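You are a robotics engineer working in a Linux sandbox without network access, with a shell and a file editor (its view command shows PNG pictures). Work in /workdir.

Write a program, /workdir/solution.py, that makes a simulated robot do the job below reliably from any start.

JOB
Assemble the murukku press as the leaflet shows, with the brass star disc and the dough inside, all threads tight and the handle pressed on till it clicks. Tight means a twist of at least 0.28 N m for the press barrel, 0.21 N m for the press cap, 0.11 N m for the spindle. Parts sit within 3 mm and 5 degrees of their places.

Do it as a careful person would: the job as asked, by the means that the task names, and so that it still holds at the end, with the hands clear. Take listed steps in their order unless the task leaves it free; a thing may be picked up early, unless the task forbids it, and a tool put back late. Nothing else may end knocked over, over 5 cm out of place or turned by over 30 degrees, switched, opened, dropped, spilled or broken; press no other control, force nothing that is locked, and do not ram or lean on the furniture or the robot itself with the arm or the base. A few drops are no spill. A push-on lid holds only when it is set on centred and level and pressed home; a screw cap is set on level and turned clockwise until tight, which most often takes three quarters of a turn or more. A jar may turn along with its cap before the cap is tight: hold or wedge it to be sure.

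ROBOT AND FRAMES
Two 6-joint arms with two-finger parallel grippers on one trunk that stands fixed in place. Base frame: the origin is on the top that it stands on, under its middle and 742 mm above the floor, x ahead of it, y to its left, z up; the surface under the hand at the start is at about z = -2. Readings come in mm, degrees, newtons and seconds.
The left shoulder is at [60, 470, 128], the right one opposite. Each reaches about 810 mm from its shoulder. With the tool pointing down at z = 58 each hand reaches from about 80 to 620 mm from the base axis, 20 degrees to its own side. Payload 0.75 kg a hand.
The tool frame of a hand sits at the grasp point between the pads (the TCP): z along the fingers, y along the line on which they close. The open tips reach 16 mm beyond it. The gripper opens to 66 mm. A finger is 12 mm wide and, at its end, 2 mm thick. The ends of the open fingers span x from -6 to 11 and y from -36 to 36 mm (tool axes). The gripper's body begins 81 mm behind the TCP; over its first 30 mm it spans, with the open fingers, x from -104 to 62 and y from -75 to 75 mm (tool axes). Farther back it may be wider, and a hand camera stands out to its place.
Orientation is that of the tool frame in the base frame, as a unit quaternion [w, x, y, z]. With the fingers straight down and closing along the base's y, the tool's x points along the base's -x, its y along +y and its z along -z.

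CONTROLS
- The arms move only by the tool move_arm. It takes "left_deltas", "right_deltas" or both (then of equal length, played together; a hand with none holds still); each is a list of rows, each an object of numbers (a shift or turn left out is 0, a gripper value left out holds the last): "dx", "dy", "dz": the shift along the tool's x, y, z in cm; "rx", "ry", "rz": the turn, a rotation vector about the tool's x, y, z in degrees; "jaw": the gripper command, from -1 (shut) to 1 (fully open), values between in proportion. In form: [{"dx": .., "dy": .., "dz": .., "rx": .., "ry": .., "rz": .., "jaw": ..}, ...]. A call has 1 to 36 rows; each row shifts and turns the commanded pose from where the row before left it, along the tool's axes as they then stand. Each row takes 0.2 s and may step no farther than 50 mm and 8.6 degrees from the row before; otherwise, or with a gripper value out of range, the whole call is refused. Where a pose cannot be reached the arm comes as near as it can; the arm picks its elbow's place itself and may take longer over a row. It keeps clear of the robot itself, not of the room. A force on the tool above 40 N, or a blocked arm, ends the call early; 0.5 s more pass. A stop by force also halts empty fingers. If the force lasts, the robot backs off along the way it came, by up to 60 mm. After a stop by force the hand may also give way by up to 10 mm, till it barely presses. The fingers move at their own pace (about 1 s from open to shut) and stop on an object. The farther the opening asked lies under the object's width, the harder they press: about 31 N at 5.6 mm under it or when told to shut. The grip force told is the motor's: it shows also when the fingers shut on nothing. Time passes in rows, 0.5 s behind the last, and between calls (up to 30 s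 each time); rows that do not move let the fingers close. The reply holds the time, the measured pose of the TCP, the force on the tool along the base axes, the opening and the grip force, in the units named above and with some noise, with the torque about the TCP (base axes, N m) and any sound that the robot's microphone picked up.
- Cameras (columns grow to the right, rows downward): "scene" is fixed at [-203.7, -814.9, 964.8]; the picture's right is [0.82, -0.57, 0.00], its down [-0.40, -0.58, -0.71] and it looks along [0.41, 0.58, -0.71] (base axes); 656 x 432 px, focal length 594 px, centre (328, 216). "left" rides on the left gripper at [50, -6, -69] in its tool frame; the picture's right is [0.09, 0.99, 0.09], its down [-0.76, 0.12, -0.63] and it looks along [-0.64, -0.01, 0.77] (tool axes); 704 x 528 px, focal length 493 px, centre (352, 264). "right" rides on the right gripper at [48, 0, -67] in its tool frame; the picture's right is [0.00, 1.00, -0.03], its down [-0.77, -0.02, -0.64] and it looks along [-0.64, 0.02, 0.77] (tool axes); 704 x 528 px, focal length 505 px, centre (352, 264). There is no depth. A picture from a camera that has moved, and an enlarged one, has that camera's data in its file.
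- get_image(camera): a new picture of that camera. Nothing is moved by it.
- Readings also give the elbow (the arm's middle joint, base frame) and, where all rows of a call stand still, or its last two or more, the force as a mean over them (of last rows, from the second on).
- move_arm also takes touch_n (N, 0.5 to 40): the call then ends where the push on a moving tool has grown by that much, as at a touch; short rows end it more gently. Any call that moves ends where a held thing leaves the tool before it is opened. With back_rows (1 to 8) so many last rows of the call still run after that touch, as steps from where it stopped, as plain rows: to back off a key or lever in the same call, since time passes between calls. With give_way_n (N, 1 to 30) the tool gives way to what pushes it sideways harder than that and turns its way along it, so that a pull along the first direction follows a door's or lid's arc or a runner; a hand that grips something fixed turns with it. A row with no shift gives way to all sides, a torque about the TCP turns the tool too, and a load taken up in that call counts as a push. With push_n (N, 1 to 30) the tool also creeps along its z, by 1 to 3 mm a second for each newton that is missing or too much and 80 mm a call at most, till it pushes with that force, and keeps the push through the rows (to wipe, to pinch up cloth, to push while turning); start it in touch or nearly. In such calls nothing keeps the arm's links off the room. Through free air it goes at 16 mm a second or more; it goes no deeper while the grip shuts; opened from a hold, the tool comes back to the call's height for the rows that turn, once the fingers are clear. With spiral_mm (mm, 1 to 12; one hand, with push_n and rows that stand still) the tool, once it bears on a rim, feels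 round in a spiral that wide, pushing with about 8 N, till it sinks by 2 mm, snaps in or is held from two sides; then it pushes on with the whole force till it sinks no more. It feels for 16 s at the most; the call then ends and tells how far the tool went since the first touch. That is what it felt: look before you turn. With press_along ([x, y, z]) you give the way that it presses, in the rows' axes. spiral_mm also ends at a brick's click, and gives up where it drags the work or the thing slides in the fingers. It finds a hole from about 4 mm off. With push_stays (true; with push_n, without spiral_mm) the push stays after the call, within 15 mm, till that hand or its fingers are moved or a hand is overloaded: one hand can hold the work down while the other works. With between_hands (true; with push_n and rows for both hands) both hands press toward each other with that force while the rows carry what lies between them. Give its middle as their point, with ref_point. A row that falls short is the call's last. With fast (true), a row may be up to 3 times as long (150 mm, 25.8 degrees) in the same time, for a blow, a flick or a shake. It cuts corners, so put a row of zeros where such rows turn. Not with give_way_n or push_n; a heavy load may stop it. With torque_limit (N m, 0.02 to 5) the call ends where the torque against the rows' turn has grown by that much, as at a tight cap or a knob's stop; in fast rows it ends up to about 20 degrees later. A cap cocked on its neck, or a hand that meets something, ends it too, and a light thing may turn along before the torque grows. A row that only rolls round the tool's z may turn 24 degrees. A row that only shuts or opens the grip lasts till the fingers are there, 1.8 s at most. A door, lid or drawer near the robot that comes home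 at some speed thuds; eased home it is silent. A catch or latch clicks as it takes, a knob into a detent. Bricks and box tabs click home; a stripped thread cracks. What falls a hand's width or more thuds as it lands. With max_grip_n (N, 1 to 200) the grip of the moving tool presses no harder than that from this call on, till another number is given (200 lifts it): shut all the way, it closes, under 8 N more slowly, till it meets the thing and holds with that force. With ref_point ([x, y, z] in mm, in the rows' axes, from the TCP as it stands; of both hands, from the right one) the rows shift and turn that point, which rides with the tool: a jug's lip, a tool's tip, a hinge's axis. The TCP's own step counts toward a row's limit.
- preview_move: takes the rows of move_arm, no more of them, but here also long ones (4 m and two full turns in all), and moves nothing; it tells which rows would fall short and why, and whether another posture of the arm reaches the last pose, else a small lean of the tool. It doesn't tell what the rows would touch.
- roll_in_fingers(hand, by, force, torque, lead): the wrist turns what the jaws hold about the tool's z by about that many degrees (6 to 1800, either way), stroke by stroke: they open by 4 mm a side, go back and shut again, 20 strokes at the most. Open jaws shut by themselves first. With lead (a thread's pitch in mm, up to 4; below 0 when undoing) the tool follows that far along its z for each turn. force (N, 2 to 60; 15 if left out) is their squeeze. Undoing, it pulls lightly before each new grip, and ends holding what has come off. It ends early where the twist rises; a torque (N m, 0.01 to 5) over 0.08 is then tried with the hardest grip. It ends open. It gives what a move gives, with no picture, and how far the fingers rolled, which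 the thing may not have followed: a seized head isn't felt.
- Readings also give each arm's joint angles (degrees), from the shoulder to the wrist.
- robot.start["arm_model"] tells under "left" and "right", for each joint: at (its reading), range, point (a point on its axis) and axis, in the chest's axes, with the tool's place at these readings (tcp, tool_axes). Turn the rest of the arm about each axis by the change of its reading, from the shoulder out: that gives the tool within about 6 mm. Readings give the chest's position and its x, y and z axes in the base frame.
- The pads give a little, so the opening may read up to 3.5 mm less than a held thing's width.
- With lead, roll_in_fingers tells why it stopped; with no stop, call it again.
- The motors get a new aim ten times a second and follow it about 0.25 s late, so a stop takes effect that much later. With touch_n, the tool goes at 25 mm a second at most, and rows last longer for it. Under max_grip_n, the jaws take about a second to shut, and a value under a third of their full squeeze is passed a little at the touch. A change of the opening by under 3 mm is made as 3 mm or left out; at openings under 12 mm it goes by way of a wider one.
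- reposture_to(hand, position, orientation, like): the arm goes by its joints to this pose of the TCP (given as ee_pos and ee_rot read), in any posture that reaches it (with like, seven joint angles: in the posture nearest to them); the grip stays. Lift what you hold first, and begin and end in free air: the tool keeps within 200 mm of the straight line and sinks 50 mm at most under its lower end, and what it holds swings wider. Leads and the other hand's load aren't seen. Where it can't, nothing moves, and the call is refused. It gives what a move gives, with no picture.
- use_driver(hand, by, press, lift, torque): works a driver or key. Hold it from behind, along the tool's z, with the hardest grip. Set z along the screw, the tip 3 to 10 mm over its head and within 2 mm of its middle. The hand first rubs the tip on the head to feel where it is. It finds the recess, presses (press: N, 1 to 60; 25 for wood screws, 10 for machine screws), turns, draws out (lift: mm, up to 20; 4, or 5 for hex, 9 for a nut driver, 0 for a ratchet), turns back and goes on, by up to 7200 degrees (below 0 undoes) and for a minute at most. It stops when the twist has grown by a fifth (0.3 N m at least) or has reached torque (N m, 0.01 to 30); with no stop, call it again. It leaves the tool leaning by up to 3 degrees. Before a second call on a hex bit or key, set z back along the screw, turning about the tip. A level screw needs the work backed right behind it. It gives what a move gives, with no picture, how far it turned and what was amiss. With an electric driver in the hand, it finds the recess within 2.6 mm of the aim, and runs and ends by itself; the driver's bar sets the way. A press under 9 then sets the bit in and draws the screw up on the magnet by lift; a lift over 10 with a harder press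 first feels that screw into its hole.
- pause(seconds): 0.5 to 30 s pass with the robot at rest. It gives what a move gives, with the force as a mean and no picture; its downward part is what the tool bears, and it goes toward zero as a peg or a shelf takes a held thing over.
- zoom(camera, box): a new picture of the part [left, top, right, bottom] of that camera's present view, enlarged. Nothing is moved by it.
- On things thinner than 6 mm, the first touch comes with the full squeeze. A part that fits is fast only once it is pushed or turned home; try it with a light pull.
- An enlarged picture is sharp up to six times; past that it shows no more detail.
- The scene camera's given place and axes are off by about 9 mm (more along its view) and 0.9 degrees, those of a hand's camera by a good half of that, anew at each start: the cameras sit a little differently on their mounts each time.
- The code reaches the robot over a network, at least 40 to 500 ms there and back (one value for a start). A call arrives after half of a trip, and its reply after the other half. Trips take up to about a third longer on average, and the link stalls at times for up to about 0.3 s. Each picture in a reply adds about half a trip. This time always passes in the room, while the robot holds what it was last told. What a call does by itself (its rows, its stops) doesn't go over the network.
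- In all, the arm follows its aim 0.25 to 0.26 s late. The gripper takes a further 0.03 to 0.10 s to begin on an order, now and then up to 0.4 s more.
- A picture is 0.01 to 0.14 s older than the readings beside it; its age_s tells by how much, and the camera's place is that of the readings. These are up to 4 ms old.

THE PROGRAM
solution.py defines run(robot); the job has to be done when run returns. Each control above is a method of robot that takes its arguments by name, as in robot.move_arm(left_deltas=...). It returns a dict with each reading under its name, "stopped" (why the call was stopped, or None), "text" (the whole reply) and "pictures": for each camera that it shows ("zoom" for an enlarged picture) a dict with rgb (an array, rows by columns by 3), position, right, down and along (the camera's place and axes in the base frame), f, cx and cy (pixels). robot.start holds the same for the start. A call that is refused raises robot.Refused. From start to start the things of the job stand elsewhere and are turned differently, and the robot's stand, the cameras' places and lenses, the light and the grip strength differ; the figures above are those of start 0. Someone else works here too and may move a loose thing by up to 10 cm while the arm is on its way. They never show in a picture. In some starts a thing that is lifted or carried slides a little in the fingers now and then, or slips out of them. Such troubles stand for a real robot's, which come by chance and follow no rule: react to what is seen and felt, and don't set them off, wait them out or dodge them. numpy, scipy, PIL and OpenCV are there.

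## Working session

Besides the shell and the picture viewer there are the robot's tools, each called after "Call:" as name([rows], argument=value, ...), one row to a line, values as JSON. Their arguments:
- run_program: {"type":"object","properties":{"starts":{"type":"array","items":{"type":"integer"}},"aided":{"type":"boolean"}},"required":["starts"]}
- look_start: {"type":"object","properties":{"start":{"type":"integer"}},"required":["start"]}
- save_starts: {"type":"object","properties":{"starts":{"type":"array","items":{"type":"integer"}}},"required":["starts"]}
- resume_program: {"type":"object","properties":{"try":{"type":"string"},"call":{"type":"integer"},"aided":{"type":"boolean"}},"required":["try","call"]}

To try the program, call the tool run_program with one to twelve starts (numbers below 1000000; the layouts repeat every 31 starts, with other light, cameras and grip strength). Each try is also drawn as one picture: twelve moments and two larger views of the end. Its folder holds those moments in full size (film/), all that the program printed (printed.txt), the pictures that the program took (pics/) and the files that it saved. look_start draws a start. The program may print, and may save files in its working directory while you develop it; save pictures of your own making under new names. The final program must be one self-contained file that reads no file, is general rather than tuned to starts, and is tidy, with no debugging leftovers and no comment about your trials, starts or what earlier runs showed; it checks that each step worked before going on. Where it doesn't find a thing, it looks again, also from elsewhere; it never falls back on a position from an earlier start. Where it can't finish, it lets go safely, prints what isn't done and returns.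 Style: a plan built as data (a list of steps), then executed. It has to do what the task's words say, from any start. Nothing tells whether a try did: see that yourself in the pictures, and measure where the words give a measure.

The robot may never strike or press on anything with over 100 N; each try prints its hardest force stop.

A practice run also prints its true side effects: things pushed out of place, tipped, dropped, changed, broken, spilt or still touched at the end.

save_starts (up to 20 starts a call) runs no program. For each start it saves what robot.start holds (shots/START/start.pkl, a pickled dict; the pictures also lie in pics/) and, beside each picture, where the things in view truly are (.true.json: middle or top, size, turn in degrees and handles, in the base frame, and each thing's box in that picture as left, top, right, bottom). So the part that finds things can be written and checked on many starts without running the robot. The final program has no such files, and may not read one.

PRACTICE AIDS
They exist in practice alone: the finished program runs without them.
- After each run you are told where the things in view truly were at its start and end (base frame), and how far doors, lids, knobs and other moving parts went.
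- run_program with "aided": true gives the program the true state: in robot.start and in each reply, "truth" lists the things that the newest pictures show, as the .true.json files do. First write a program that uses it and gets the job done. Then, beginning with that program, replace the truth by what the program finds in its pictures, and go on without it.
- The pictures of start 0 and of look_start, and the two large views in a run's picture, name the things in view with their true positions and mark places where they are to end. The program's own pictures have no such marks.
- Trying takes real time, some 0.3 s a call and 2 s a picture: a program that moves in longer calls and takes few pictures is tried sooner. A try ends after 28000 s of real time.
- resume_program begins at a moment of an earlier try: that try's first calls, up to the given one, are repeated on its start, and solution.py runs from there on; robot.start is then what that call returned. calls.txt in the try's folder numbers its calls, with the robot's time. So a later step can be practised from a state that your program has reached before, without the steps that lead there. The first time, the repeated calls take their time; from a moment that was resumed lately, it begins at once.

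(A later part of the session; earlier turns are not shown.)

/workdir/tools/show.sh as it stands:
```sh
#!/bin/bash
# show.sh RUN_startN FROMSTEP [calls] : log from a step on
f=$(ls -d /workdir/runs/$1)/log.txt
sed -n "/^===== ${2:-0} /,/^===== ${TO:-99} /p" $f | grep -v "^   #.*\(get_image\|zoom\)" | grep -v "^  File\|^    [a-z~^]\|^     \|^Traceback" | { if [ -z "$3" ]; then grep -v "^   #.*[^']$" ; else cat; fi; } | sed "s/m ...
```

```bash
cd /workdir && cat src/h_steps.py && cat src/i_plan.py
```

```text
# --------------------------------------------------------------------- steps

GRIPS = {
    TRIPOD: Grip(68.5, 7.2, 11, tuple(a for a in range(0, 360, 15) if 20 < a % 120 < 100),
                 ahead=3.2, aside=32.5, lean=20),
    DISC: Grip(1.3, 55.0, 12, ahead=5.5, lean=13, sink=3.0),
    BARREL: Grip(63.0, 56.0, 12, lean=20),
    DOUGH: Grip(43.0, 43.0, 12, lean=27, force=4.0, give=11.0),
    PISTON: Grip(11.0, 17.8, 8),
    CAP: Grip(16.0, 27.9, 20, range(30, 360, 60), ahead=0.5),
    SPINDLE: Grip(71.0, 23.6, 20, ahead=0.5),
    HANDLE: Grip(3.0, 21.4, 20, range(0, 360, 180), ahead=3.2),
}
FEELING = np.array([(x, y, 0) for x, y in product(np.arange(-3.5, 3.6, 0.25), repeat=2)])  # where a mouth may be


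@dataclass(frozen=True)
class Joint:
    """How a part goes onto the press; heights are above the table, at scale 1."""
    part: Part
    base: Part          # the part on or in whose mouth it is set
    entry: float        # it has found the mouth once it has sunk this far
    off_centre: float   # or if it rests this near the mouth's middle
    depth: float        # how far it is lowered before it is let go
    loose: float        # its height once it is let go
    home: float         # its height in the finished press
    play: float = 2.0   # how far it may seem to be from these heights
    lean: float = 5.0   # how far it may seem to lean
    falls: bool = False  # whether it falls freely to its place, so that it has to hang over the middle
    tries: int = 10     # how often the mouth is felt for before it is looked at anew
    turn: float = 0.0   # how far it is screwed in before it is let go
    pitch: float = 0.0
    tight: float = 0.0  # N m
    press: float = 5.0  # the force that keeps the tripod from turning along


def find_parts(rig):
    """Find all parts, and calibrate the arms on them."""
    world = rig.world

    def missing():
        return [part for part in PARTS if part not in world.current]

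    overview = []
    for arm in rig.arms:
        rig.employ(arm)
        for view in SURVEY:
            arm.move(rig.mirrored(arm, *view))
            overview.append(arm.look())
        arm.mount = fit_camera_mount(overview[-len(SURVEY):], arm.mount, arm.opening)
        for picture in overview[-len(SURVEY):]:
            world.observe(arm.adopt(picture, picture.q), missing())
    for picture in overview:
        picture.camera = nudged(picture.arm.camera_at(picture.q)[0], picture.slack)
        world.observe(picture, missing())
    for arm in rig.arms:
        for part in missing():
            with suppress(Failure):
                rig.search(rig.employ(arm), part, rig.mirrored(arm, *SURVEY[0])[:3, 3])
    if missing():
        raise Failure("not to be seen: " + ", ".join(part.name for part in missing()))
    world.fixtures = world.current[SPINDLE].at + HOLDER
    rig.room = table_room(world, overview)


def stand_tripod(rig, joints):
    """Stand the tripod where the arms reach the joints with ease."""
    world = rig.world
    reaches = []
    for joint in joints:
        grip, seat = GRIPS[joint.part], pose((0, 0, world.table + world.scale * (joint.loose + joint.depth)))
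        arm = rig.left if grip.lean else rig.right
        reaches.append((arm, arm.reach_with(grip.tool_poses(seat @ spun(-grip.headings[0]), world.scale)[0])))
    arm = rig.working if rig.working.load else rig.pick(TRIPOD, GRIPS[TRIPOD])
    site = best_site(world, rig.room, reaches)
    site = min((site @ spun(a) for a in (0, 120, 240)), key=lambda T: arm.effort(T @ inverse(arm.load.pose)))
    rig.site = site[:3, 3]
    rig.put_down(arm, site)
    rig.inspect(TRIPOD, 0.0, rig.site)
    if flat_distance(world.current[TRIPOD].at, rig.site) > 8 or tilt_of(world.current[TRIPOD].pose) > 2:
        raise Failure("the tripod does not stand where it should")


def likeliest_shift(misses):
    """How far from where it was seen a mouth most likely is, given the shifts at which it was missed."""
    chance = np.exp(-np.linalg.norm(FEELING, axis=1))
    for miss in misses:
        chance *= 1 - 0.85 * np.exp(-np.linalg.norm((FEELING - miss)[:, :2], axis=1) ** 4)
    return FEELING[chance.argmax()]


def offer(rig, arm, joint):
    """Bring the load to the mouth of its base, and feel it in."""
    world, load = rig.world, arm.load
    rig.look_at_press(arm, joint.base)
    if not rig.press_stands_at(rig.site):
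        raise Failure("the press has been moved")
    mouth, depth, landings = world.top_of(joint.base), world.scale * joint.depth, []

    def aimed(shift=0):
        return load.tool_for(mouth + shift, arm.outward(mouth) + joint.turn / 2)

    def offset():
        return apply(arm.tool, load.foot) - mouth

    def mouth_seen():
        return world.track(arm.look(), joint.base, mouth)

    rig.hover(arm, joint.base, aimed())
    for _ in range(joint.tries):
        shift = likeliest_shift(landings)
        for _ in range(3):
            arm.move(raised(aimed(shift), 8), 5)
            arm.settle(aimed(shift), load.foot, (0.6, 2.0, 0.8), above=6.0)
            believed, mouth = offset(), mouth_seen()
            if np.linalg.norm(offset() - believed) < 1:
                break
        if load.doubtful:
            raise Failure(f"the {joint.part.name} sits askew in the fingers")
        arm.dip(load.foot, offset()[2] + min(depth, joint.entry + 2), 2.0 if depth else 0.0)
        if joint.off_centre:
            mouth = mouth_seen()
        landings.append(offset())
        rim = max(0, np.median(landings, axis=0)[2] - 0.8)
        if joint.turn:
            arm.roll(joint.turn, 15)
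            mouth = mouth_seen()
        if offset()[2] < rim - joint.entry or np.hypot(*offset()[:2]) < joint.off_centre:
            if depth > 20:
                arm.move(raised(aimed(shift), 12 - depth), 3)
            if joint.depth > joint.entry + 2:
                arm.move(raised(aimed(shift), -depth), 3, touching=True)
            if joint.falls:
                arm.settle(raised(aimed(), -depth), load.middle, (0.5, 3.0, 0.8))
            return
        arm.roll(-joint.turn, 15)
        arm.lift(4 - offset()[2])
    load.doubtful |= joint.tries > 1
    raise Failure(f"the {joint.part.name} does not find its place on the {joint.base.name}")


def upside_down(world, joint):
    """The barrel's ends look alike, but the wrong one sinks into the ring past the thread."""
    halfway = world.table + world.scale * (joint.loose + joint.home) / 2
    return joint.part is BARREL and BARREL in world.mounted and 0 < halfway - world.current[BARREL].at[2] < 8


def sits_right(rig, joint, turns):
    """Whether the part is seen to sit on its base, with the camera turned by these angles."""
    world, mouth = rig.world, rig.world.top_of(joint.base)
    try:
        proud = rig.inspect(joint.part, joint.loose, mouth, turns)
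    except Missing:
        world.expect_dropped(joint.part, mouth)
        return False
    upright = tilt_of(world.current[joint.part].pose) < joint.lean and not upside_down(world, joint)
    return upright and max(joint.home - joint.loose, -8) - joint.play < proud < joint.play + 1


def set_on(rig, joint):
    """Take a part from where it lies, set it on the press and let go."""
    world, part, grip = rig.world, joint.part, GRIPS[joint.part]
    at_press = part in world.current and flat_distance(world.current[part].at, world.current[joint.base].at) < 35
    if at_press and sits_right(rig, joint, (50, 0)):
        return
    rig.slide_press(rig.site)
    if upside_down(world, joint):
        rig.turn_over(part, grip)
    if (load := rig.working.load) and (load.doubtful or load.grip is not grip):
        rig.put_aside(rig.working)
    if not rig.working.load:
        arm = rig.arm_for(part, grip)
        seen_by = [sighting.picture.arm for sighting in world.current[joint.base].sightings]
        if arm not in seen_by and part not in world.mounted:
            rig.look_at_press(arm, joint.base)
        rig.pick(part, grip)
    offer(rig, rig.working, joint)
    rig.release(rig.working, grip)
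    if not sits_right(rig, joint, (0, 50) if joint.pitch else (0,)):
        raise Failure(f"the {part.name} does not sit right")


def turn_to_stop(arm, joint, friction, signs):
    """Turn clockwise while the wrist can and the hand follows the thread, or up to the second sign that it is tight.

    A sign is a twist well over tight; returns how many there have been in all.
    """
    step, gripped, expected, enough = 28, arm.opening, arm.tool[:3, 3], friction + 1.3 * joint.tight
    while signs < 2 and arm.rolled + step < ROLL_RANGE:
        arm.roll(step, 15)
        twist, expected = arm.twist(), expected - joint.pitch * step / 360 * UP
        if twist > enough:
            signs += 2 if twist > enough + 0.1 or arm.twist(0.6) > enough else 1
        if arm.opening < gripped - 1.2 or np.linalg.norm(arm.tool[:3, 3] - expected) > 3.5:
            break
        step = 7 if twist > friction + 0.7 * joint.tight else 28
    return signs


def screw_home(rig, joint):
    """Screw a part on, stroke by stroke, until it is tight."""
    world, part, arm = rig.world, joint.part, rig.employ(rig.right)
    grip = replace(GRIPS[part], ahead=0.5, lean=0.0)
    if not world.current[part].sightings:
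        rig.inspect(part, world.mounted[part], world.current[part].at, (0, 50))
    rig.slide_press(rig.site)
    axis, yaw = world.current[part].at, world.current[part].yaw
    height, home = axis[2], world.table + world.scale * joint.home

    def placed():
        return pose((*axis[:2], height), (0, 0, yaw))

    def wound_back():
        """The grasp that leaves the wrist the longest stroke, and the wrist's turn in it."""
        grasps = grip.tool_poses(placed(), world.scale)
        turns = [(T, arm.handedness * q[5]) for T in grasps if (q := arm.joints_for(T)) is not None]
        if not turns:
            raise Failure("the press is out of reach")
        return min(turns, key=lambda option: (option[1] + ROLL_RANGE - 6) % 360)

    arm.set_opening(grip.opening(world.scale))
    rig.reach_round(arm, part, wound_back()[0], (0.8, 1.2, 0.8))
    arm.roll(-3, 3)
    arm.roll(3, 3)
    friction, signs = np.mean([arm.twist(0.5) for _ in range(4)]), 0
    world.expect_press(axis)
    for _ in range(int(1.5 * max(0, height - home) / joint.pitch) + 3):
        rig.close_on(arm, part, grip)
        start, first, free = arm.rolled, arm.tool[:3, 3], arm.aim - arm.drive * arm.lag
        arm.command([free + share * arm.pressing(joint.press) for share in (0.5, 1)])
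        signs = turn_to_stop(arm, joint, friction, signs)
        axis, yaw = (first + arm.tool[:3, 3]) / 2, heading_of(arm.tool) - grip.headings[0]
        height = max(home, height - joint.pitch * (arm.rolled - start) / 360)
        world.mounted[part] = (height - world.table) / world.scale
        arm.relax()
        rig.release(arm, grip)
        if signs > 1:
            break
        axis = world.between_fingers(arm.look(), part, placed())
        grasp, turn = wound_back()
        arm.roll(turn - arm.rolled, 20)
        arm.settle(grasp, within=(1.2, 1.5, 1.0))
    proud = rig.inspect(part, joint.home, axis)
    if signs < 2 or proud > joint.play:
        raise Failure(f"the {part.name} is not screwed home")


def press_home(rig, joint):
    """Press on the middle of a part with the shut fingers, harder and harder until it clicks."""
    world, part, arm = rig.world, joint.part, rig.employ(rig.right)
    if not world.current[part].sightings:
        rig.look_at_press(arm, part)
    top = world.top_of(part)
    T = arm.eased(pointing_down(top, arm.outward(top)) @ pose(-FINGERTIP))
    arm.set_opening(0)
    for forces in ((8, 12, 16, 20), (10, 28), (10, 38)):
        if arm.clicked:
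            break
        rig.hover(arm, part, T)
        arm.move(raised(T, 5), 5)
        arm.settle(T, within=(0.8, 1.5, 0.8), above=3.0)
        arm.dip(FINGERTIP, arm.tool[2, 3] - T[2, 3] + 1, 3.0)
        with suppress(Stopped):
            for force in forces:
                upright = arm.joints_for(at_height(T, arm.tool[2, 3]), arm.q)
                arm.command([upright - arm.sag + arm.pressing(force) - arm.lag * ELBOW] * 3)
                if arm.clicked:
                    break
        arm.relax()
    rig.travel(arm, T)
    arm.set_opening(FULL_OPENING)
    proud = rig.inspect(part, joint.home, top)
    if not arm.clicked or proud > joint.play:
        raise Failure(f"the {part.name} has not clicked home")


def clear_hands(rig):
    rig.employ(None)


# ---------------------------------------------------------------------- plan

DISC_JOINT = Joint(DISC, TRIPOD, entry=2, off_centre=2.0, depth=0, loose=65.25, home=65.25, play=3.5)
BARREL_JOINT = Joint(BARREL, TRIPOD, entry=0.6, off_centre=1.0, depth=2, loose=75.5, home=68.3, play=2.5,
                     pitch=2.0, tight=0.28)
DOUGH_JOINT = Joint(DOUGH, BARREL, entry=6, off_centre=0, depth=35, loose=68.1, home=68.1, play=14.0, lean=20.0,
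                    falls=True)
PISTON_JOINT = Joint(PISTON, BARREL, entry=4, off_centre=0, depth=24, loose=128.0, home=128.0, play=4.0)
CAP_JOINT = Joint(CAP, BARREL, entry=2, off_centre=1.5, depth=0.5, loose=153.0, home=147.5, tries=1,
                  pitch=2.0, tight=0.21)
SPINDLE_JOINT = Joint(SPINDLE, CAP, entry=2.5, off_centre=0, depth=3.5, loose=170.5, home=150.3, play=3.0,
                      turn=310, pitch=5.0, tight=0.11, press=7.5)
HANDLE_JOINT = Joint(HANDLE, SPINDLE, entry=3, off_centre=0, depth=9, loose=236.5, home=235.3, play=4.0, lean=8.0)

PLAN = [
    ("find the parts", find_parts),
    ("stand the tripod within reach", stand_tripod, (BARREL_JOINT, HANDLE_JOINT)),
    ("lay the star disc into the ring", set_on, DISC_JOINT),
    ("set the barrel into the ring", set_on, BARREL_JOINT),
    ("screw the barrel tight", screw_home, BARREL_JOINT),
    ("put the dough into the barrel", set_on, DOUGH_JOINT),
    ("lay the piston on the dough", set_on, PISTON_JOINT),
    ("set the cap on the barrel", set_on, CAP_JOINT),
    ("screw the cap tight", screw_home, CAP_JOINT),
    ("set the spindle into the cap", set_on, SPINDLE_JOINT),
    ("screw the spindle tight", screw_home, SPINDLE_JOINT),
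    ("set the handle on the spindle", set_on, HANDLE_JOINT),
    ("press the handle on till it clicks", press_home, HANDLE_JOINT),
    ("take the hands clear", clear_hands),
]
ATTEMPTS = 8


def carry_out(robot, rig, name, action, *arguments):
    """Try a step until its own check passes; returns whether it did."""
    for _ in range(ATTEMPTS):
        try:
            action(rig, *arguments)
            return True
        except (Failure, robot.Refused) as trouble:
            print(f"{name}: {trouble}")
        with suppress(Failure, robot.Refused):
            rig.recover()
    return False


def give_up(robot, rig):
    """Put back what is held, and take the hands clear."""
    arm = rig.working
    with suppress(Failure, robot.Refused):
        if arm.load:
            rig.put_aside(arm)
    with suppress(Failure, robot.Refused):
        arm.set_opening(FULL_OPENING)
        clear_hands(rig)


def run(robot):
    rig = Rig(robot)
    for number, step in enumerate(PLAN):
        if not carry_out(robot, rig, *step):
            give_up(robot, rig)
            print("Not done: " + "; ".join(name for name, *_ in PLAN[number:]))
            return
    print("The press is assembled.")
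```

```bash
cd /workdir && TO=5 tools/show.sh 068_start117 3 | grep -v "MOVED\|settled\|seen" | head -150; ls runs/068_start117 | head -50
```

```text
===== 3 set the barrel into the ring
 LOAD barrel foot [23.81 .13 75.43] lean [-19.11 -.12] moved [0.39 -.29 .64] q .43 .99 2 vs truth (([6.07, -4.46, .92]), 1)
 LOAD barrel foot [23.76 .16 75.48] lean [-19.1 -.14] moved [-.05 .02 .04] q 1.0 1.0 2 vs truth (([5.91, -3.16, .91]), 1)
 LOAD barrel foot [23.76 .15 75.48] lean [-19.1 -.13] moved [-. -.01 . ] q .99 .99 2 vs truth (([5.2 , -3.11, .36]), 0)
 DRIFT [0. .] [0] offset [0.26 -.94 5.55]
 DIP 7.6 [1.05 .61 -5.97]
 LOAD barrel foot [23.67 -.01 75.38] lean [-18.7 -.01] moved [-.09 -.15 -.1 ] q .98 .98 2 vs truth (([5.32, -3.65, .51]), 0)
 DRIFT [0. .] [0] offset [1.17 -.41 -.3 ]
 LANDED [1.17 -.41 -.3 ] next [0. .]
 LOAD barrel foot [23.62 -.04 75.4 ] lean [-18.64 .01] moved [-.06 -.03 .02] q .97 .97 2 vs truth (([4.97, -3.88, .33]), 0)
 DRIFT [0. .] [0] offset [-.14 -.88 6.53]
 DIP 8.5 [1.28 1.5 -6.72]
 LOAD barrel foot [22.8 .18 75.95] lean [-17.87 -.17] moved [-.81 .22 .55] q .98 .98 2 vs truth (([5.42, -3.34, .35]), 0)
 DRIFT [0. .] [0] offset [1.52 -.26 -.46]
 LANDED [1.52 -.26 -.46] next [0. .]
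 LOAD barrel foot [22.53 .24 75.98] lean [-17.67 -.23] moved [-.27 .05 .03] q 1.0 1.0 2 vs truth (([5.2 , -3.44, .54]), 0)
 DRIFT [0. .] [0] offset [0.04 -1.25 5.73]
 DIP 7.7 [-.1 -1.4 -4.99]
 LOAD barrel foot [22.49 .28 75.96] lean [-17.65 -.26] moved [-.04 .05 -.02] q .99 .99 2 vs truth (([5.21, -2.94, .58]), 0)
 DRIFT [0. .] [0] offset [-. -2.68 .77]
 LANDED [-. -2.68 .77] next [0. .]
 LOAD barrel foot [22.32 .37 75.93] lean [-17.56 -.33] moved [-.17 .08 -.03] q 1.0 1.0 2 vs truth (([4.85, -2.91, .78]), 1)
 DRIFT [0. .] [0] offset [0.59 -.5 4.98]
 DIP 7.0 [1.92 .66 -5.16]
 LOAD barrel foot [21.33 .39 76.51] lean [-16.72 -.34] moved [-.99 .02 .57] q 1.0 1.0 2 vs truth (([4.84, -3.01, .36]), 0)
 DRIFT [0. .] [0] offset [2.73 -.93 -.44]
 LANDED [2.73 -.93 -.44] next [0. .]
 LOAD barrel foot [21.19 .41 76.53] lean [-16.66 -.35] moved [-.14 .03 .02] q .99 .99 2 vs truth (([5.66, -2.75, .65]), 0)
 DRIFT [0. .] [0] offset [0.46 -.56 6.84]
 DIP 8.9 [-.13 -.2 -6.03]
 LOAD barrel foot [21.11 .42 76.52] lean [-16.59 -.35] moved [-.09 .01 -.01] q .99 .99 2 vs truth (([5.62, -3.29, .65]), 1)
 DRIFT [0. .] [0] offset [0.35 -.84 .84]
 INSPECT barrel proud .80 tilt 2.4 [158.72 -74.01 67.66] moved [0.53 .08] vs truth (([5.47, -2.5 , 1.62]), 3) tripod yaw 151.0
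== checkpoint s3 203 real 703 s
===== 4 screw the barrel tight
 STROKE 0 -152..-125 [157.11 -76. 146.79] [-3.17 -.42 -1.87] 55.1 m.06 m.03 m.02 m.03 .15
!! screw the barrel tight: the barrel no longer stands between the fingers
 INSPECT barrel proud -6.93 tilt .2 [161.69 -74.95 60.51] moved [2.97 -.94] vs truth (([5.58, -3.06, .51]), 0) tripod yaw 151.0
 STROKE 0 -155..152 [161.47 -75.13 138.45] [-.19 -.23 -3.93] 55.4 m.03 m.03 m.03 m.03 .16 .15 .10 .15 .19 .14 .12 .11 .12 .13 .11
 BETWEEN barrel [0.14 -.52 .64] q 1.00 n 141 in tool [-.32 .21 10.98]
 STROKE 0 -163..165 [160.76 -76.71 138.06] [-.41 .33 -2.44] 55.4 .15 .26 .30 .16 .18 .29 .22 .24 .28 .26 .21 .12 .24 .20 .17 .15 .17
 BETWEEN barrel [-.35 .93 .62] q .99 n 139 in tool [1.19 -.59 12.01]
 STROKE 0 -150..171 [159.93 -75.93 139.99] [1.21 -.38 -2.84] 55.1 .21 .19 .22 .30 .25 .15 .23 .29 .20 .13 .22 .23 .14 .11 .26 .18
 BETWEEN barrel [0.93 -.3 .67] q .99 n 143 in tool [0.43 -.46 13.59]
 INSPECT barrel proud .71 tilt .1 [161.7 -76.71 60.26] moved [0.26 -.32] vs truth (([5.61, -3.74, .26]), 0) tripod yaw 150.0
!! screw the barrel tight: the barrel is not screwed home
 STROKE 0 -155..152 [160.76 -76.64 139.42] [0.96 .21 -2.69] 55.4 m.02 m.10 m.08 m.02 .16 .21 .23 .19 .13 .15 .21 .22 .16 .18 .15
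 BETWEEN barrel [1.21 -.05 .62] q .99 n 142 in tool [-.01 -.05 13.42]
 STROKE 0 -163..144 [162.76 -76.36 137.5 ] [-.97 -.16 -.67] 55.1 .21 .18 .22 .22 .20 .09 .16 .17 .16 .14 .21
 BETWEEN barrel [-.22 -.17 .77] q 1.00 n 141 in tool [0.38 -.23 13.2 ]
 STROKE 0 -156..151 [161.88 -76.12 140.11] [-.3 -.66 -2.23] 55.4 .17 .21 .23 .20 .14 .12 .14 .18 .09 .13 .10
 BETWEEN barrel [0.11 -.5 .56] q .99 n 142 in tool [0.34 -.29 14.35]
 INSPECT barrel proud .79 tilt .1 [161.87 -77.13 60.3 ] moved [0.02 -.19] vs truth (([5.82, -3.17, .3 ]), 0) tripod yaw 150.0
!! screw the barrel tight: the barrel is not screwed home
 STROKE 0 -155..152 [161.37 -77.63 139.08] [0.12 -. -.68] 55.9 m.04 m.05 m.09 m.04 .18 .30 .23 .15 .13 .30 .27 .15 .24 .27 .19 .18 .25 .19
 BETWEEN barrel [0.03 .43 .66] q .99 n 141 in tool [1.21 -.42 13.82]
 STROKE 0 -163..144 [160.98 -77.23 138.39] [-.21 -.02 -.94] 55.9 .24 .16 .32 .31 .18 .16 .29 .24 .23 .17 .27 .18 .18 .23
 BETWEEN barrel [0.03 .23 .64] q .99 n 142 in tool [0.21 .43 13.83]
 STROKE 0 -157..157 [160.94 -77.11 137.53] [0.36 -.62 -.82] 55.1 .23 .18 .14 .18 .26 .17 .18 .12 .23 .18 .19 .14
 BETWEEN barrel [0.34 -.13 .6 ] q 1.00 n 141 in tool [0.46 -.46 13.16]
 INSPECT barrel proud .81 tilt .2 [161.73 -77.74 60.31] moved [0.27 -.19] vs truth (([5.59, -2.82, .31]), 0) tripod yaw 149.0
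!! screw the barrel tight: the barrel is not screwed home
 STROKE 0 -156..144 [161.06 -78.54 138.48] [0.61 -.21 -.53] 55.1 m.05 m.05 m.06 m.05 .31 .22 .12 .10 .29 .15 .21 .14 .25 .21 .18 .12 .18
 BETWEEN barrel [0.07 .63 .77] q .97 n 140 in tool [1.29 .25 15.04]
 STROKE 0 -155..165 [161.47 -78.79 138.8 ] [0.03 -.05 -1.61] 55.1 .22 .24 .25 .17 .36 .29 .19 .20 .24 .17 .17 .22 .20
 BETWEEN barrel [-.1 1.57 .73] q .98 n 135 in tool [2.52 .11 14.01]
 STROKE 0 -165..156 [161.99 -76.84 140.22] [0.32 -.63 -1.48] 55.6 .20 .21 .17 .30 .26 .19 .23 .23 .17 .16 .14 .19 .20
 BETWEEN barrel [0.55 -1.39 .61] q .99 n 144 in tool [-.92 .37 15.16]
 INSPECT barrel proud .93 tilt .1 [162.77 -78.96 60.42] moved [0.08 -.43] vs truth (([5.71, -2.99, .42]), 0) tripod yaw 148.0
!! screw the barrel tight: the barrel is not screwed home
 STROKE 0 -156..145 [162.38 -80.19 137.19] [-.07 .32 -.47] 56.2 m.02 m.02 m-.00 m.01 .14 .13 .33 .18 .15 .15 .24 .20 .09 .22 .13 .08 .10
 BETWEEN barrel [-.33 1.12 .75] q .98 n 140 in tool [0.99 .14 13.01]
 STROKE 0 -155..144 [161.98 -79.04 139.8 ] [0.47 -.61 -1.16] 55.1 .25 .18 .21 .16 .17 .18 .24 .20 .24 .26 .18 .21 .22 .24 .19 .21
 BETWEEN barrel [0.69 .09 .65] q .99 n 143 in tool [0.21 -.23 15.17]
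 STROKE 0 -155..159 [163.6 -79.1 138.67] [-.36 .01 -2.31] 55.1 .19 .14 .18 .16 .17 .16 .15 .20 .22 .21 .14 .15
 BETWEEN barrel [-.28 -.93 .91] q .97 n 148 in tool [-1.81 .45 11.24]
 INSPECT barrel proud .97 tilt .1 [163.14 -80.3 60.46] moved [-.01 -.31] vs truth (([5.09, -3.36, .46]), 0) tripod yaw 147.0
!! screw the barrel tight: the barrel is not screwed home
 STROKE 0 -155..152 [163.14 -80.55 139.4 ] [0.15 .25 -.51] 55.1 m.03 m.06 m.06 m.08 .33 .26 .22 .18 .30 .20 .13 .22 .31 .20 .14 .21 .22 .20
 BETWEEN barrel [0.17 .44 .58] q .99 n 142 in tool [0.32 .45 15.42]
 STROKE 0 -163..151 [163.35 -79.44 139.55] [0.09 -.25 -.98] 55.1 .19 .21 .25 .15 .20 .22 .23 .21 .19 .24 .33 .20
 BETWEEN barrel [0.22 -.38 .61] q .97 n 147 in tool [-1.54 .02 14.87]
 STROKE 0 -165..163 [163.14 -81.05 137.73] [0.39 -.06 -.68] 55.1 .19 .22 .28 .26 .15 .25 .29 .19 .20 .19 .23 .25 .10 .23
 BETWEEN barrel [0.02 .9 .55] q .99 n 141 in tool [0.83 .1 13.64]
 INSPECT barrel proud .22 tilt .1 [163.54 -80.54 59.89] moved [0.15 -.38] vs truth (([5.44, -3.51, -.11]), 0) tripod yaw 147.0
!! screw the barrel tight: the barrel is not screwed home
 STROKE 0 -155..152 [163.72 -81.3 137.08] [-.71 .48 -.91] 55.1 m.01 m.06 m-.01 m.03 .21 .18 .18 .16 .30 .25 .13 .26 .29 .15 .17 .20 .12 .09
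 BETWEEN barrel [-.76 1.49 .33] q .99 n 140 in tool [1.41 -.71 12.97]
 STROKE 0 -163..165 [162.11 -79.7 139.09] [0.19 -.68 -1. ] 55.1 .17 .22 .26 .26 .25 .21 .24 .18 .20 .19 .19 .20 .22 .21 .18 .23 .13
 BETWEEN barrel [0.23 -.46 .27] q .98 n 143 in tool [0.09 -.55 14.75]
 STROKE 0 -165..163 [162.19 -80.93 139.1 ] [0.82 .06 -1. ] 55.9 .26 .20 .19 .32 .24 .17 .25 .28 .17 .22 .33 .22 .19 .25 .27 .15 .16 .28 .20 .16
 BETWEEN barrel [0.59 .35 .33] q 1.00 n 143 in tool [0.37 -.25 14.71]
 INSPECT barrel proud .10 tilt .2 [163.45 -81.04 59.87] moved [0.19 -.48] vs truth (([5.29, -2.99, -.13]), 0) tripod yaw 147.0
!! screw the barrel tight: the barrel is not screwed home
!! Not done: screw the barrel tight
GIVE UP
calls.txt
ck_0058_s0.pkl
ck_0087_s1.pkl
ck_0138_s2.pkl
ck_0203_s3.pkl
film
film.png
im_0.png
im_1.png
im_10.png
im_11.png
im_12.png
im_13.png
im_14.png
im_15.png
im_16.png
im_17.png
im_18.png
im_19.png
im_2.png
im_20.png
im_21.png
im_22.png
im_23.png
im_24.png
im_25.png
im_26.png
im_27.png
im_28.png
im_29.png
im_3.png
im_30.png
im_31.png
im_32.png
im_33.png
im_34.png
im_35.png
im_36.png
im_37.png
im_38.png
im_39.png
im_4.png
im_40.png
im_41.png
im_42.png
im_43.png
im_44.png
im_45.png
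im_46.png
im_47.png
```

```bash
cd /workdir && ls runs/068_start117 | grep -v "^im_" ; cat runs/068_start117/printed.txt | head -30; grep -n "SABOT\|DROP" runs/068_start117/log.txt | head; cat dev/drop2.py; cat src/g_rig.py
```

```text
calls.txt
ck_0058_s0.pkl
ck_0087_s1.pkl
ck_0138_s2.pkl
ck_0203_s3.pkl
film
film.png
log.txt
ov_0061_obs.jpg
ov_0067_obs.jpg
ov_0071_obs.jpg
ov_0087_obs.jpg
ov_0090_obs.jpg
ov_0093_obs.jpg
ov_0114_obs.jpg
ov_0126_obs.jpg
ov_0138_obs.jpg
ov_0141_obs.jpg
ov_0144_obs.jpg
ov_0152_obs.jpg
ov_0201_obs.jpg
ov_0203_obs.jpg
ov_0229_obs.jpg
ov_0231_obs.jpg
ov_0259_btw.jpg
ov_0285_btw.jpg
ov_0310_btw.jpg
ov_0314_obs.jpg
ov_0343_btw.jpg
ov_0361_btw.jpg
ov_0381_btw.jpg
ov_0385_obs.jpg
ov_0417_btw.jpg
ov_0440_btw.jpg
ov_0460_btw.jpg
ov_0465_obs.jpg
ov_0499_btw.jpg
ov_0519_btw.jpg
ov_0540_btw.jpg
ov_0543_obs.jpg
ov_0574_btw.jpg
ov_0599_btw.jpg
ov_0618_btw.jpg
ov_0623_obs.jpg
ov_0655_btw.jpg
ov_0674_btw.jpg
ov_0697_btw.jpg
ov_0701_obs.jpg
ov_0733_btw.jpg
ov_0759_btw.jpg
ov_0787_btw.jpg
ov_0790_obs.jpg
pics
printed.txt
solution.py
stand the tripod within reach: the tripod has been moved
screw the barrel tight: the barrel no longer stands between the fingers
screw the barrel tight: the barrel is not screwed home
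screw the barrel tight: the barrel is not screwed home
screw the barrel tight: the barrel is not screwed home
screw the barrel tight: the barrel is not screwed home
screw the barrel tight: the barrel is not screwed home
screw the barrel tight: the barrel is not screwed home
screw the barrel tight: the barrel is not screwed home
Not done: screw the barrel tight
197:SABOTAGE star disc 130 [237.09  26.3   59.23] lies [230.0, 33.0, -8.0] 0 129

import random as _rd
_offer = offer
_DROPPED = set()
def offer(rig, arm, joint):
    part = joint.part
    if not _DROPPED: _rd.seed(int(1e5 * rig.world.scale)); _DROPPED.add(_rd.choice((DISC, DISC, PISTON, CAP)))
    if part in (DISC, PISTON, CAP, HANDLE) and part not in _DROPPED:
        _DROPPED.add(part)
        at = apply(arm.tool, arm.load.foot); top = max((rig.world.top_of(o) for o in rig.world.mounted), key=lambda p: p[2])
        far = flat_distance(at, top); near = _rd.random() < 0.5
        d = _rd.uniform(55, 90) if near else _rd.uniform(100, far - 10)
        place = top + d * toward(bearing(at - top))
        if not near: place[2] = at[2] + 20
        rig.travel(arm, arm.load.tool_for(place, arm.outward(place)))
        arm.set_opening(66); arm.robot.pause(seconds=1); arm.set_opening(0); arm.robot.get_image(camera='scene'); arm.robot.get_image(camera=arm.side)
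        t = arm.robot.truth[TN[part.name]]
        log('SABOTAGE', part.name, round(d), arm.tool[:3, 3], 'lies', t['centre'], t['tilt'], round(flat_distance(np.array(t['centre']), top)))
        raise Stopped('sabotage')
    return _offer(rig, arm, joint)
_print0 = _print
def _print(*a, **k):
    if 'file' in k or 'sabotage' not in str(a[0]): _print0(*a, **k)


# ------------------------------------------------ looking, carrying, grasping

# Views for the left hand, mirrored for the right: TCP, heading, lean ahead, lean aside.
SURVEY = [((270, 270, 230), 0, -15, 0), ((350, 330, 240), 0, -15, 0), ((300, 380, 200), 0, -15, 0),
          ((340, 340, 200), -45, 0, 0), ((320, 390, 200), -90, 0, 0), ((340, 380, 200), -135, -15, 0),
          ((300, 300, 200), -135, -15, 0), ((255, 250, 200), -130, -15, 0), ((340, 240, 190), -130, 0, -15),
          ((300, 130, 170), -95, 8, 15), ((230, 90, 200), -40, -10, -15), ((290, 240, 170), -10, 12, 20),
          ((250, 200, 200), 100, -15, 0), ((310, 170, 200), 80, 0, 0)]
PARKED = ((280, 330, 210), -40)
CLEARANCE, BERTH = 15.0, 24.0       # kept above and beside the things on the way
TRAY_HEIGHT = 25.0
FARTHEST_VIEW = 380.0               # the leaflet stands behind the trays
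NEAR = 270.0                        # parts as near as this to the camera are measured in passing
LANDMARKS = (CAP, BARREL, TRIPOD)   # the parts by which the press is best recognised
ASLANT = 50.0                       # the lean of a grip that can stand a lying part up
LEG_GRIP = Grip(42.0, 9.5, 22, [leg + 180 for leg in LEGS], behind=57.0, lean=35)
HOLDER = [radius * toward(a) + 33 * UP for radius in (8, 18) for a in range(0, 360, 30)]


def easiest(poses, cost):
    best = min(poses, key=cost)
    if cost(best) == np.inf:
        raise Failure(f"{np.round(best[:3, 3])} is out of reach")
    return best


class Rig:
    """The two arms and what they know."""

    def __init__(self, robot):
        self.left, self.right = self.arms = [Arm(robot, "left"), Arm(robot, "right")]
        self.world = World(self.arms)
        self.room = None
        self.site = np.zeros(3)
        self.working = self.right
        self.failed_grasps = []

    def mirrored(self, arm, at, heading, ahead=0, aside=0):
        side = 1 if arm is self.left else -1
        return pointing_down(np.multiply(at, (1, side, 1)), side * heading) @ pose(turn=(side * aside, -ahead, 0))

    def employ(self, arm):
        """Let this arm work next, with the other one out of its way."""
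        if self.working not in (None, arm):
            self.travel(self.working, self.mirrored(self.working, *PARKED))
        self.working = arm
        return arm

    def travel(self, arm, target):
        """Go to target, or as near above it as is clear, rising and leaning no more than the way requires."""
        headroom = self.world.headroom(BERTH, floor=self.world.table + TRAY_HEIGHT)
        cloud, droop = arm.cloud, arm.load.grip.aside / 2 if arm.load else 0

        def lowest_clear(T):
            return T[2, 3] + CLEARANCE + droop - headroom(apply(T, cloud))

        poses = [arm.tool] + arm.line_to(arm.eased(target), 25)
        heights = np.array([lowest_clear(arm.eased(at_height(T, lowest_clear(T)))) for T in poses])
        for end in (0, -1):
            heights[end] = max(heights[end], poses[end][2, 3])
        heights = np.minimum(np.maximum.accumulate(heights), np.maximum.accumulate(heights[::-1])[::-1])
        path = poses[:1]
        for T, height in zip(poses[1:] + poses[-1:], np.r_[np.maximum(heights[:-1], heights[1:]), heights[-1]]):
            climb = np.linspace(path[-1][2, 3], height, int(np.ceil(abs(height - path[-1][2, 3]) / 12 - 0.2)) + 1)
            path += [at_height(path[-1], z) for z in climb[1:]] + [at_height(T, height)]
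        arm.follow([arm.eased(T) for T in path[1:]])

    def vantage(self, arm, part, T):
        """A pose near T and no lower, from which the camera sees the part past fingers and load."""
        placed, scale = self.world.current[part].pose, self.world.scale
        frame = arm.adopt(copy(arm.first_picture), arm.q)
        hidden = self.world.hider(frame, part)
        if arm.load:
            frame.block(apply(arm.tool, arm.load.cloud))

        def merit(view):
            frame.camera = view @ arm.camera_mount
            points = part.outline(apply(inverse(placed), frame.eye) / scale, True)[0] * scale
            in_view = frame.shows(frame.project(apply(placed, points * (1.1, 1.1, 1))))
            exposed = ~hidden(apply(placed, points))
            detour = np.linalg.norm(view[:3, 3] - T[:3, 3]) + 0.3 * flat_distance(view[:3, 3], arm.tool[:3, 3])
            return np.mean(in_view & exposed) / max(0.6, exposed.mean()) - detour / 600

        best = -np.inf, T
        for turn in (0, -65, 65):
            turned = nudged(T, (0, 0, 0, 0, 0, turn))
            ahead, aside = toward(heading_of(turned)), toward(heading_of(turned) + 90)
            for x, y, z in product(range(-20, 121, 20), range(-150, 151, 25), (0, 35, 70)):
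                view = arm.eased(pose(y * aside - x * ahead + z * UP) @ turned)
                if (score := merit(view)) > best[0] and self.may_go(arm, view):
                    best = score, view
            if best[0] > 0.5 or not arm.load:
                break
        return best[1]

    @staticmethod
    def may_go(arm, T):
        return flat_distance(T[:3, 3], (0, 0)) > MAST_BERTH - 10 and arm.reaches(T)

    def find(self, arm, part, T):
        """Look at the part from near T, and round about if it is not there; returns where it is."""
        world = self.world
        self.travel(arm, self.vantage(arm, part, T))
        if part in world.observe(arm.look(), [part], NEAR):
            return world.current[part].at
        return self.search(arm, part, world.current[part].at)

    def search(self, arm, part, centre):
        """Look round a point for the part, or for the press that it belongs to; returns where it is."""
        world = self.world
        press = world.mounted if part in world.mounted else {}
        landmark = next((other for other in LANDMARKS if other in press and other is not part), None)
        tops = [world.top_of(other)[2] + FINGERTIP[2] + CLEARANCE + 10 for other in press]
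        out, height = arm.outward(centre), max(arm.tool[2, 3], world.table + 170, *tops)
        self.travel(arm, at_height(arm.tool, height))
        places = [centre] + [centre + 110 * toward(out + a) for a in (90, -90, 180, 0)]
        for place, turn in product(places, (0, 70, -70)):
            view = arm.eased(at_height(pointing_down(place - 110 * toward(out + turn), out + turn), height))
            if self.may_go(arm, view) and view[0, 3] < FARTHEST_VIEW and tilt_of(view) > 155:
                self.travel(arm, view)
                seen = world.observe(arm.look(), [part, landmark], NEAR)
                if part in seen:
                    return world.current[part].at
                if landmark in seen and flat_distance(world.current[landmark].at, centre) > 12:
                    return world.current[landmark].at
        raise Missing(f"the {part.name} is not to be seen")

    def awkwardness(self, arm, part):
        """A cost of tool poses at the part; it is low for untried ones with level jaws, room and little effort."""
        world, cloud = self.world, arm.cloud
        headrooms = {berth: world.headroom(berth, but=part) for berth in np.arange(CELL, BERTH + 1, CELL)}
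        clearance = world.headroom(CELL, but=part, floor=world.table)

        def cost(T):
            overlap = 0 if part in world.mounted else max(0, -clearance(apply(T, cloud)))
            cramp = CELL * sum(room(apply(T, cloud)) < berth for berth, room in headrooms.items())
            tried = sum((T[:3, 0] @ failed[:3, 0]) ** 8 for failed in self.failed_grasps)
            return arm.effort(T) + cramp + 3 * overlap + 150 * abs(T[2, 1]) - 8 * T[2, 0] + 30 * tried
        return cost

    def grasp_pose(self, arm, part, grip):
        """A toppled part is taken aslant, so that it can be stood up, or failing that from straight above."""
        placed, scale, cost = self.world.current[part].pose, self.world.scale, self.awkwardness(arm, part)
        grips = map(grip.aslant, (ASLANT, -ASLANT, -65, 90, -90)) if self.world.current[part].toppled else [grip]
        poses = [T for option in grips for T in option.tool_poses(placed, scale)]
        return easiest(poses, lambda T: cost(T) + 80 * (abs(T[:3, 2] @ placed[:3, 2]) < 0.1))

    def hover(self, arm, part, T):
        """Go above T, and make sure that the part is still there."""
        self.travel(arm, T)
        if self.world.misses(arm.look(), part):
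            if part in self.world.mounted:
                self.world.expect_press(self.world.current[part].at)
            raise Failure(f"the {part.name} has been moved")

    def reach_round(self, arm, part, grasp, within):
        """Bring the open fingers down round a part."""
        self.hover(arm, part, grasp)
        arm.settle(at_height(grasp, arm.tool[2, 3]), within=(1.5, 3.0, 1.2))
        arm.move(raised(grasp, 2), 6)
        arm.settle(grasp, within=within)
        if arm.tool[2, 3] > grasp[2, 3] + 4:
            raise Failure(f"the fingers do not get round the {part.name}")

    def close_on(self, arm, part, grip):
        if grip.force < 10:
            arm.set_opening(self.world.scale * grip.width - 2.5, grip.force)
        arm.set_opening(0, grip.force)
        if not grip.fits(arm.opening, self.world.scale):
            raise Failure(f"the fingers have missed the {part.name}")

    def arm_for(self, part, grip):
        """The nearest arm that can take the part to the press; the left one gets there only leaning."""
        arms = self.arms if grip.lean else [self.right]
        return min(arms, key=lambda arm: flat_distance(arm.shoulder, self.world.current[part].at))

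    def locate(self, part, grip):
        """Look at the part from above until it is where it was last seen; returns the arm that can take it."""
        world = self.world
        if part in world.mounted:
            world.current[part].slack = ASKEW
        for _ in range(4):
            believed, top = world.current[part], world.top_of(part)
            arm, at = self.employ(self.arm_for(part, grip)), believed.at
            arm.set_opening(grip.opening(world.scale))
            standing = believed.sightings and not believed.toppled
            T = self.grasp_pose(arm, part, grip) if standing else pointing_down(top, arm.outward(top))
            if flat_distance(self.find(arm, part, at_height(T, top[2] + FINGERTIP[2] + CLEARANCE + 10)), at) < 6:
                break
        return arm

    def hemmed_in(self, arm, part, grip):
        """Whether there is no room for the hand round a loose part."""
        hand = apply(self.grasp_pose(arm, part, grip), arm.cloud)
        return part not in self.world.mounted and self.world.headroom(CELL, but=part)(hand) < -20

    def take(self, arm, part, grip):
        """Grasp a part that has been located, and lift it."""
        world, placement = self.world, self.world.current[part]
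        grasp = self.grasp_pose(arm, part, grip)
        self.failed_grasps.append(grasp)
        self.reach_round(arm, part, grasp, (0.7, min(1.2, part.height / 3), 0.6))
        if grip.sink:
            arm.dip(FINGERTIP, arm.tool[2, 3] - grasp[2, 3] + grip.sink, 0)
        self.close_on(arm, part, grip)
        self.failed_grasps.clear()
        world.forget(part)
        arm.load = Load(part, grip, world.scale, inverse(arm.tool) @ placement.pose)
        arm.move(raised(arm.tool, 25), 12)

    def pick(self, part, grip):
        """Take the part, if need be after making room and standing it up; returns the arm that holds it."""
        for _ in range(5):
            arm = self.locate(part, grip)
            if self.hemmed_in(arm, part, grip):
                self.slide_press(refuge(self.world, self.room, part))
            elif self.world.current[part].toppled:
                self.take(arm, part, grip.aslant(ASLANT))
                self.put_aside(arm)
            else:
                self.take(arm, part, grip)
                return arm
        raise Failure(f"the {part.name} does not come to stand free")

    def turn_over(self, part, grip):
        """Lay the part down, and take its foot for its top from then on."""
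        arm = self.pick(part, replace(grip.aslant(45), level=0.42 * part.height))
        arm.load.pose = arm.load.pose @ pose(arm.load.scale * part.height * UP, (180, 0, 0))
        self.put_aside(arm)

    def release(self, arm, grip):
        """Open the fingers; if they jam in a bore, open them higher up."""
        opening = grip.opening(self.world.scale)
        if arm.load:
            placed = arm.tool @ arm.load.pose
            self.world.expect(arm.load.part, placed, placed[2, 3] - self.world.table, LOOSE)
            arm.load = None
        for _ in range(4):
            arm.set_opening(opening)
            if arm.opening > opening - 3:
                break
            arm.set_opening(arm.opening - 3, grip.force)
            arm.lift(4)
        arm.relax()

    def clears_table(self, arm, T):
        return tilt_of(T) > MOST_LEVEL and apply(T, hand_cloud(arm.opening))[:, 2].min() > self.world.table - 5

    def put_down(self, arm, placed):
        """Set the load down at this pose; one that could topple is measured and levelled first."""
        load = arm.load
        self.travel(arm, placed @ inverse(load.pose))
        if load.part.lying:
            arm.look()
        T = placed @ inverse(load.pose)
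        if not self.clears_table(arm, T):
            raise Failure(f"the {load.part.name} has swung in the fingers")
        arm.move(raised(T, 7 if load.part.lying else 3), 6)
        if load.part.lying:
            arm.settle(T, load.foot, (3.0, 2.0, 1.0), above=5.0)
        arm.dip(load.foot, arm.tool[2, 3] - T[2, 3], 0)
        self.release(arm, load.grip)

    def put_aside(self, arm):
        """Put the load on a bare part of the table: upright if the grip allows, else lying handy for a better one."""
        load, place, part = arm.load, spare_place(self.world, self.room, self.site, arm), arm.load.part
        held, regrip = spun(-bearing(load.pose[2, :3])) @ inverse(load.pose), np.eye(4)
        if part.lying and not self.clears_table(arm, pose(place) @ held):
            regrip = inverse(held) @ load.grip.aslant(ASLANT).tool_poses(np.eye(4), load.scale)[0]
            held = pose(load.scale * np.array([-part.height / 2, 0, part.lying[0]]), (0, part.lying[1], 0)) @ held
        poses, cost = [pose(place, (0, 0, a)) @ held for a in range(0, 360, 15)], self.awkwardness(arm, part)
        self.put_down(arm, easiest(poses, lambda T: cost(T) + min(200, cost(T @ regrip))) @ load.pose)

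    def recover(self):
        """After a failure: stop pressing, and note a load that has slipped out."""
        arm, world = self.working, self.world
        arm.relax()
        load = arm.load
        if load and not load.grip.fits(arm.opening, world.scale):
            arm.load = None
            world.expect_dropped(load.part, apply(arm.tool, load.foot))

    def inspect(self, part, height, axis, turns=(0,)):
        """Look at a part that should now top the press at this height; returns how much higher it is."""
        world = self.world
        world.mounted[part] = height
        world.expect_press(axis)
        for turn in turns:
            self.look_at_press(self.right, part, turn)
        return world.current[part].at[2] - world.table - world.scale * height

    def look_at_press(self, arm, part, turn=0):
        """Look at a part of the press, and follow the press if someone has moved it."""
        world = self.world
        self.employ(arm)
        for _ in range(3):
            top = max((world.top_of(other) for other in world.mounted), key=lambda point: point[2]) + CLEARANCE * UP
            believed, heading = world.current[part].at, arm.outward(top) + turn
            T = arm.load.tool_for(top, heading) if arm.load else pointing_down(top + (FINGERTIP[2] + 10) * UP, heading)
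            found = self.find(arm, part, T)
            if flat_distance(found, believed) < 12:
                return
            world.expect_press(found)
        raise Failure("the press does not stay in its place")

    def press_stands_at(self, place):
        return flat_distance(self.world.current[TRIPOD].at, place) < 20

    def slide_press(self, place):
        """Unless the press stands at this place, slide it there by a leg."""
        world = self.world
        for _ in range(4):
            if self.press_stands_at(place):
                return
            if self.working.load:
                self.put_aside(self.working)
            arm = self.employ(self.right)
            arm.set_opening(FULL_OPENING)
            stand = world.current[TRIPOD].at
            out = arm.outward(stand)
            found = self.find(arm, TRIPOD, pointing_down(stand - 110 * toward(out) + 130 * UP, out))
            if flat_distance(found, stand) < 12:
                grasps = LEG_GRIP.tool_poses(world.current[TRIPOD].pose, world.scale)
                grasp = min(grasps, key=lambda T: abs(wrapped(heading_of(T) - 100)))
                arm.set_opening(LEG_GRIP.opening(world.scale))
                self.reach_round(arm, TRIPOD, grasp, (1.5, 1.5, 1.5))
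                self.close_on(arm, TRIPOD, LEG_GRIP)
                start = arm.tool
                with suppress(Stopped):
                    arm.move(pose((place - found) * (1, 1, 0)) @ start, 5, touching=True)
                found = found + (arm.tool - start)[:3, 3]
                self.release(arm, LEG_GRIP)
            world.expect_press(found)
            self.look_at_press(arm, list(world.mounted)[-1])
        raise Failure("the press does not slide to where it should")
```

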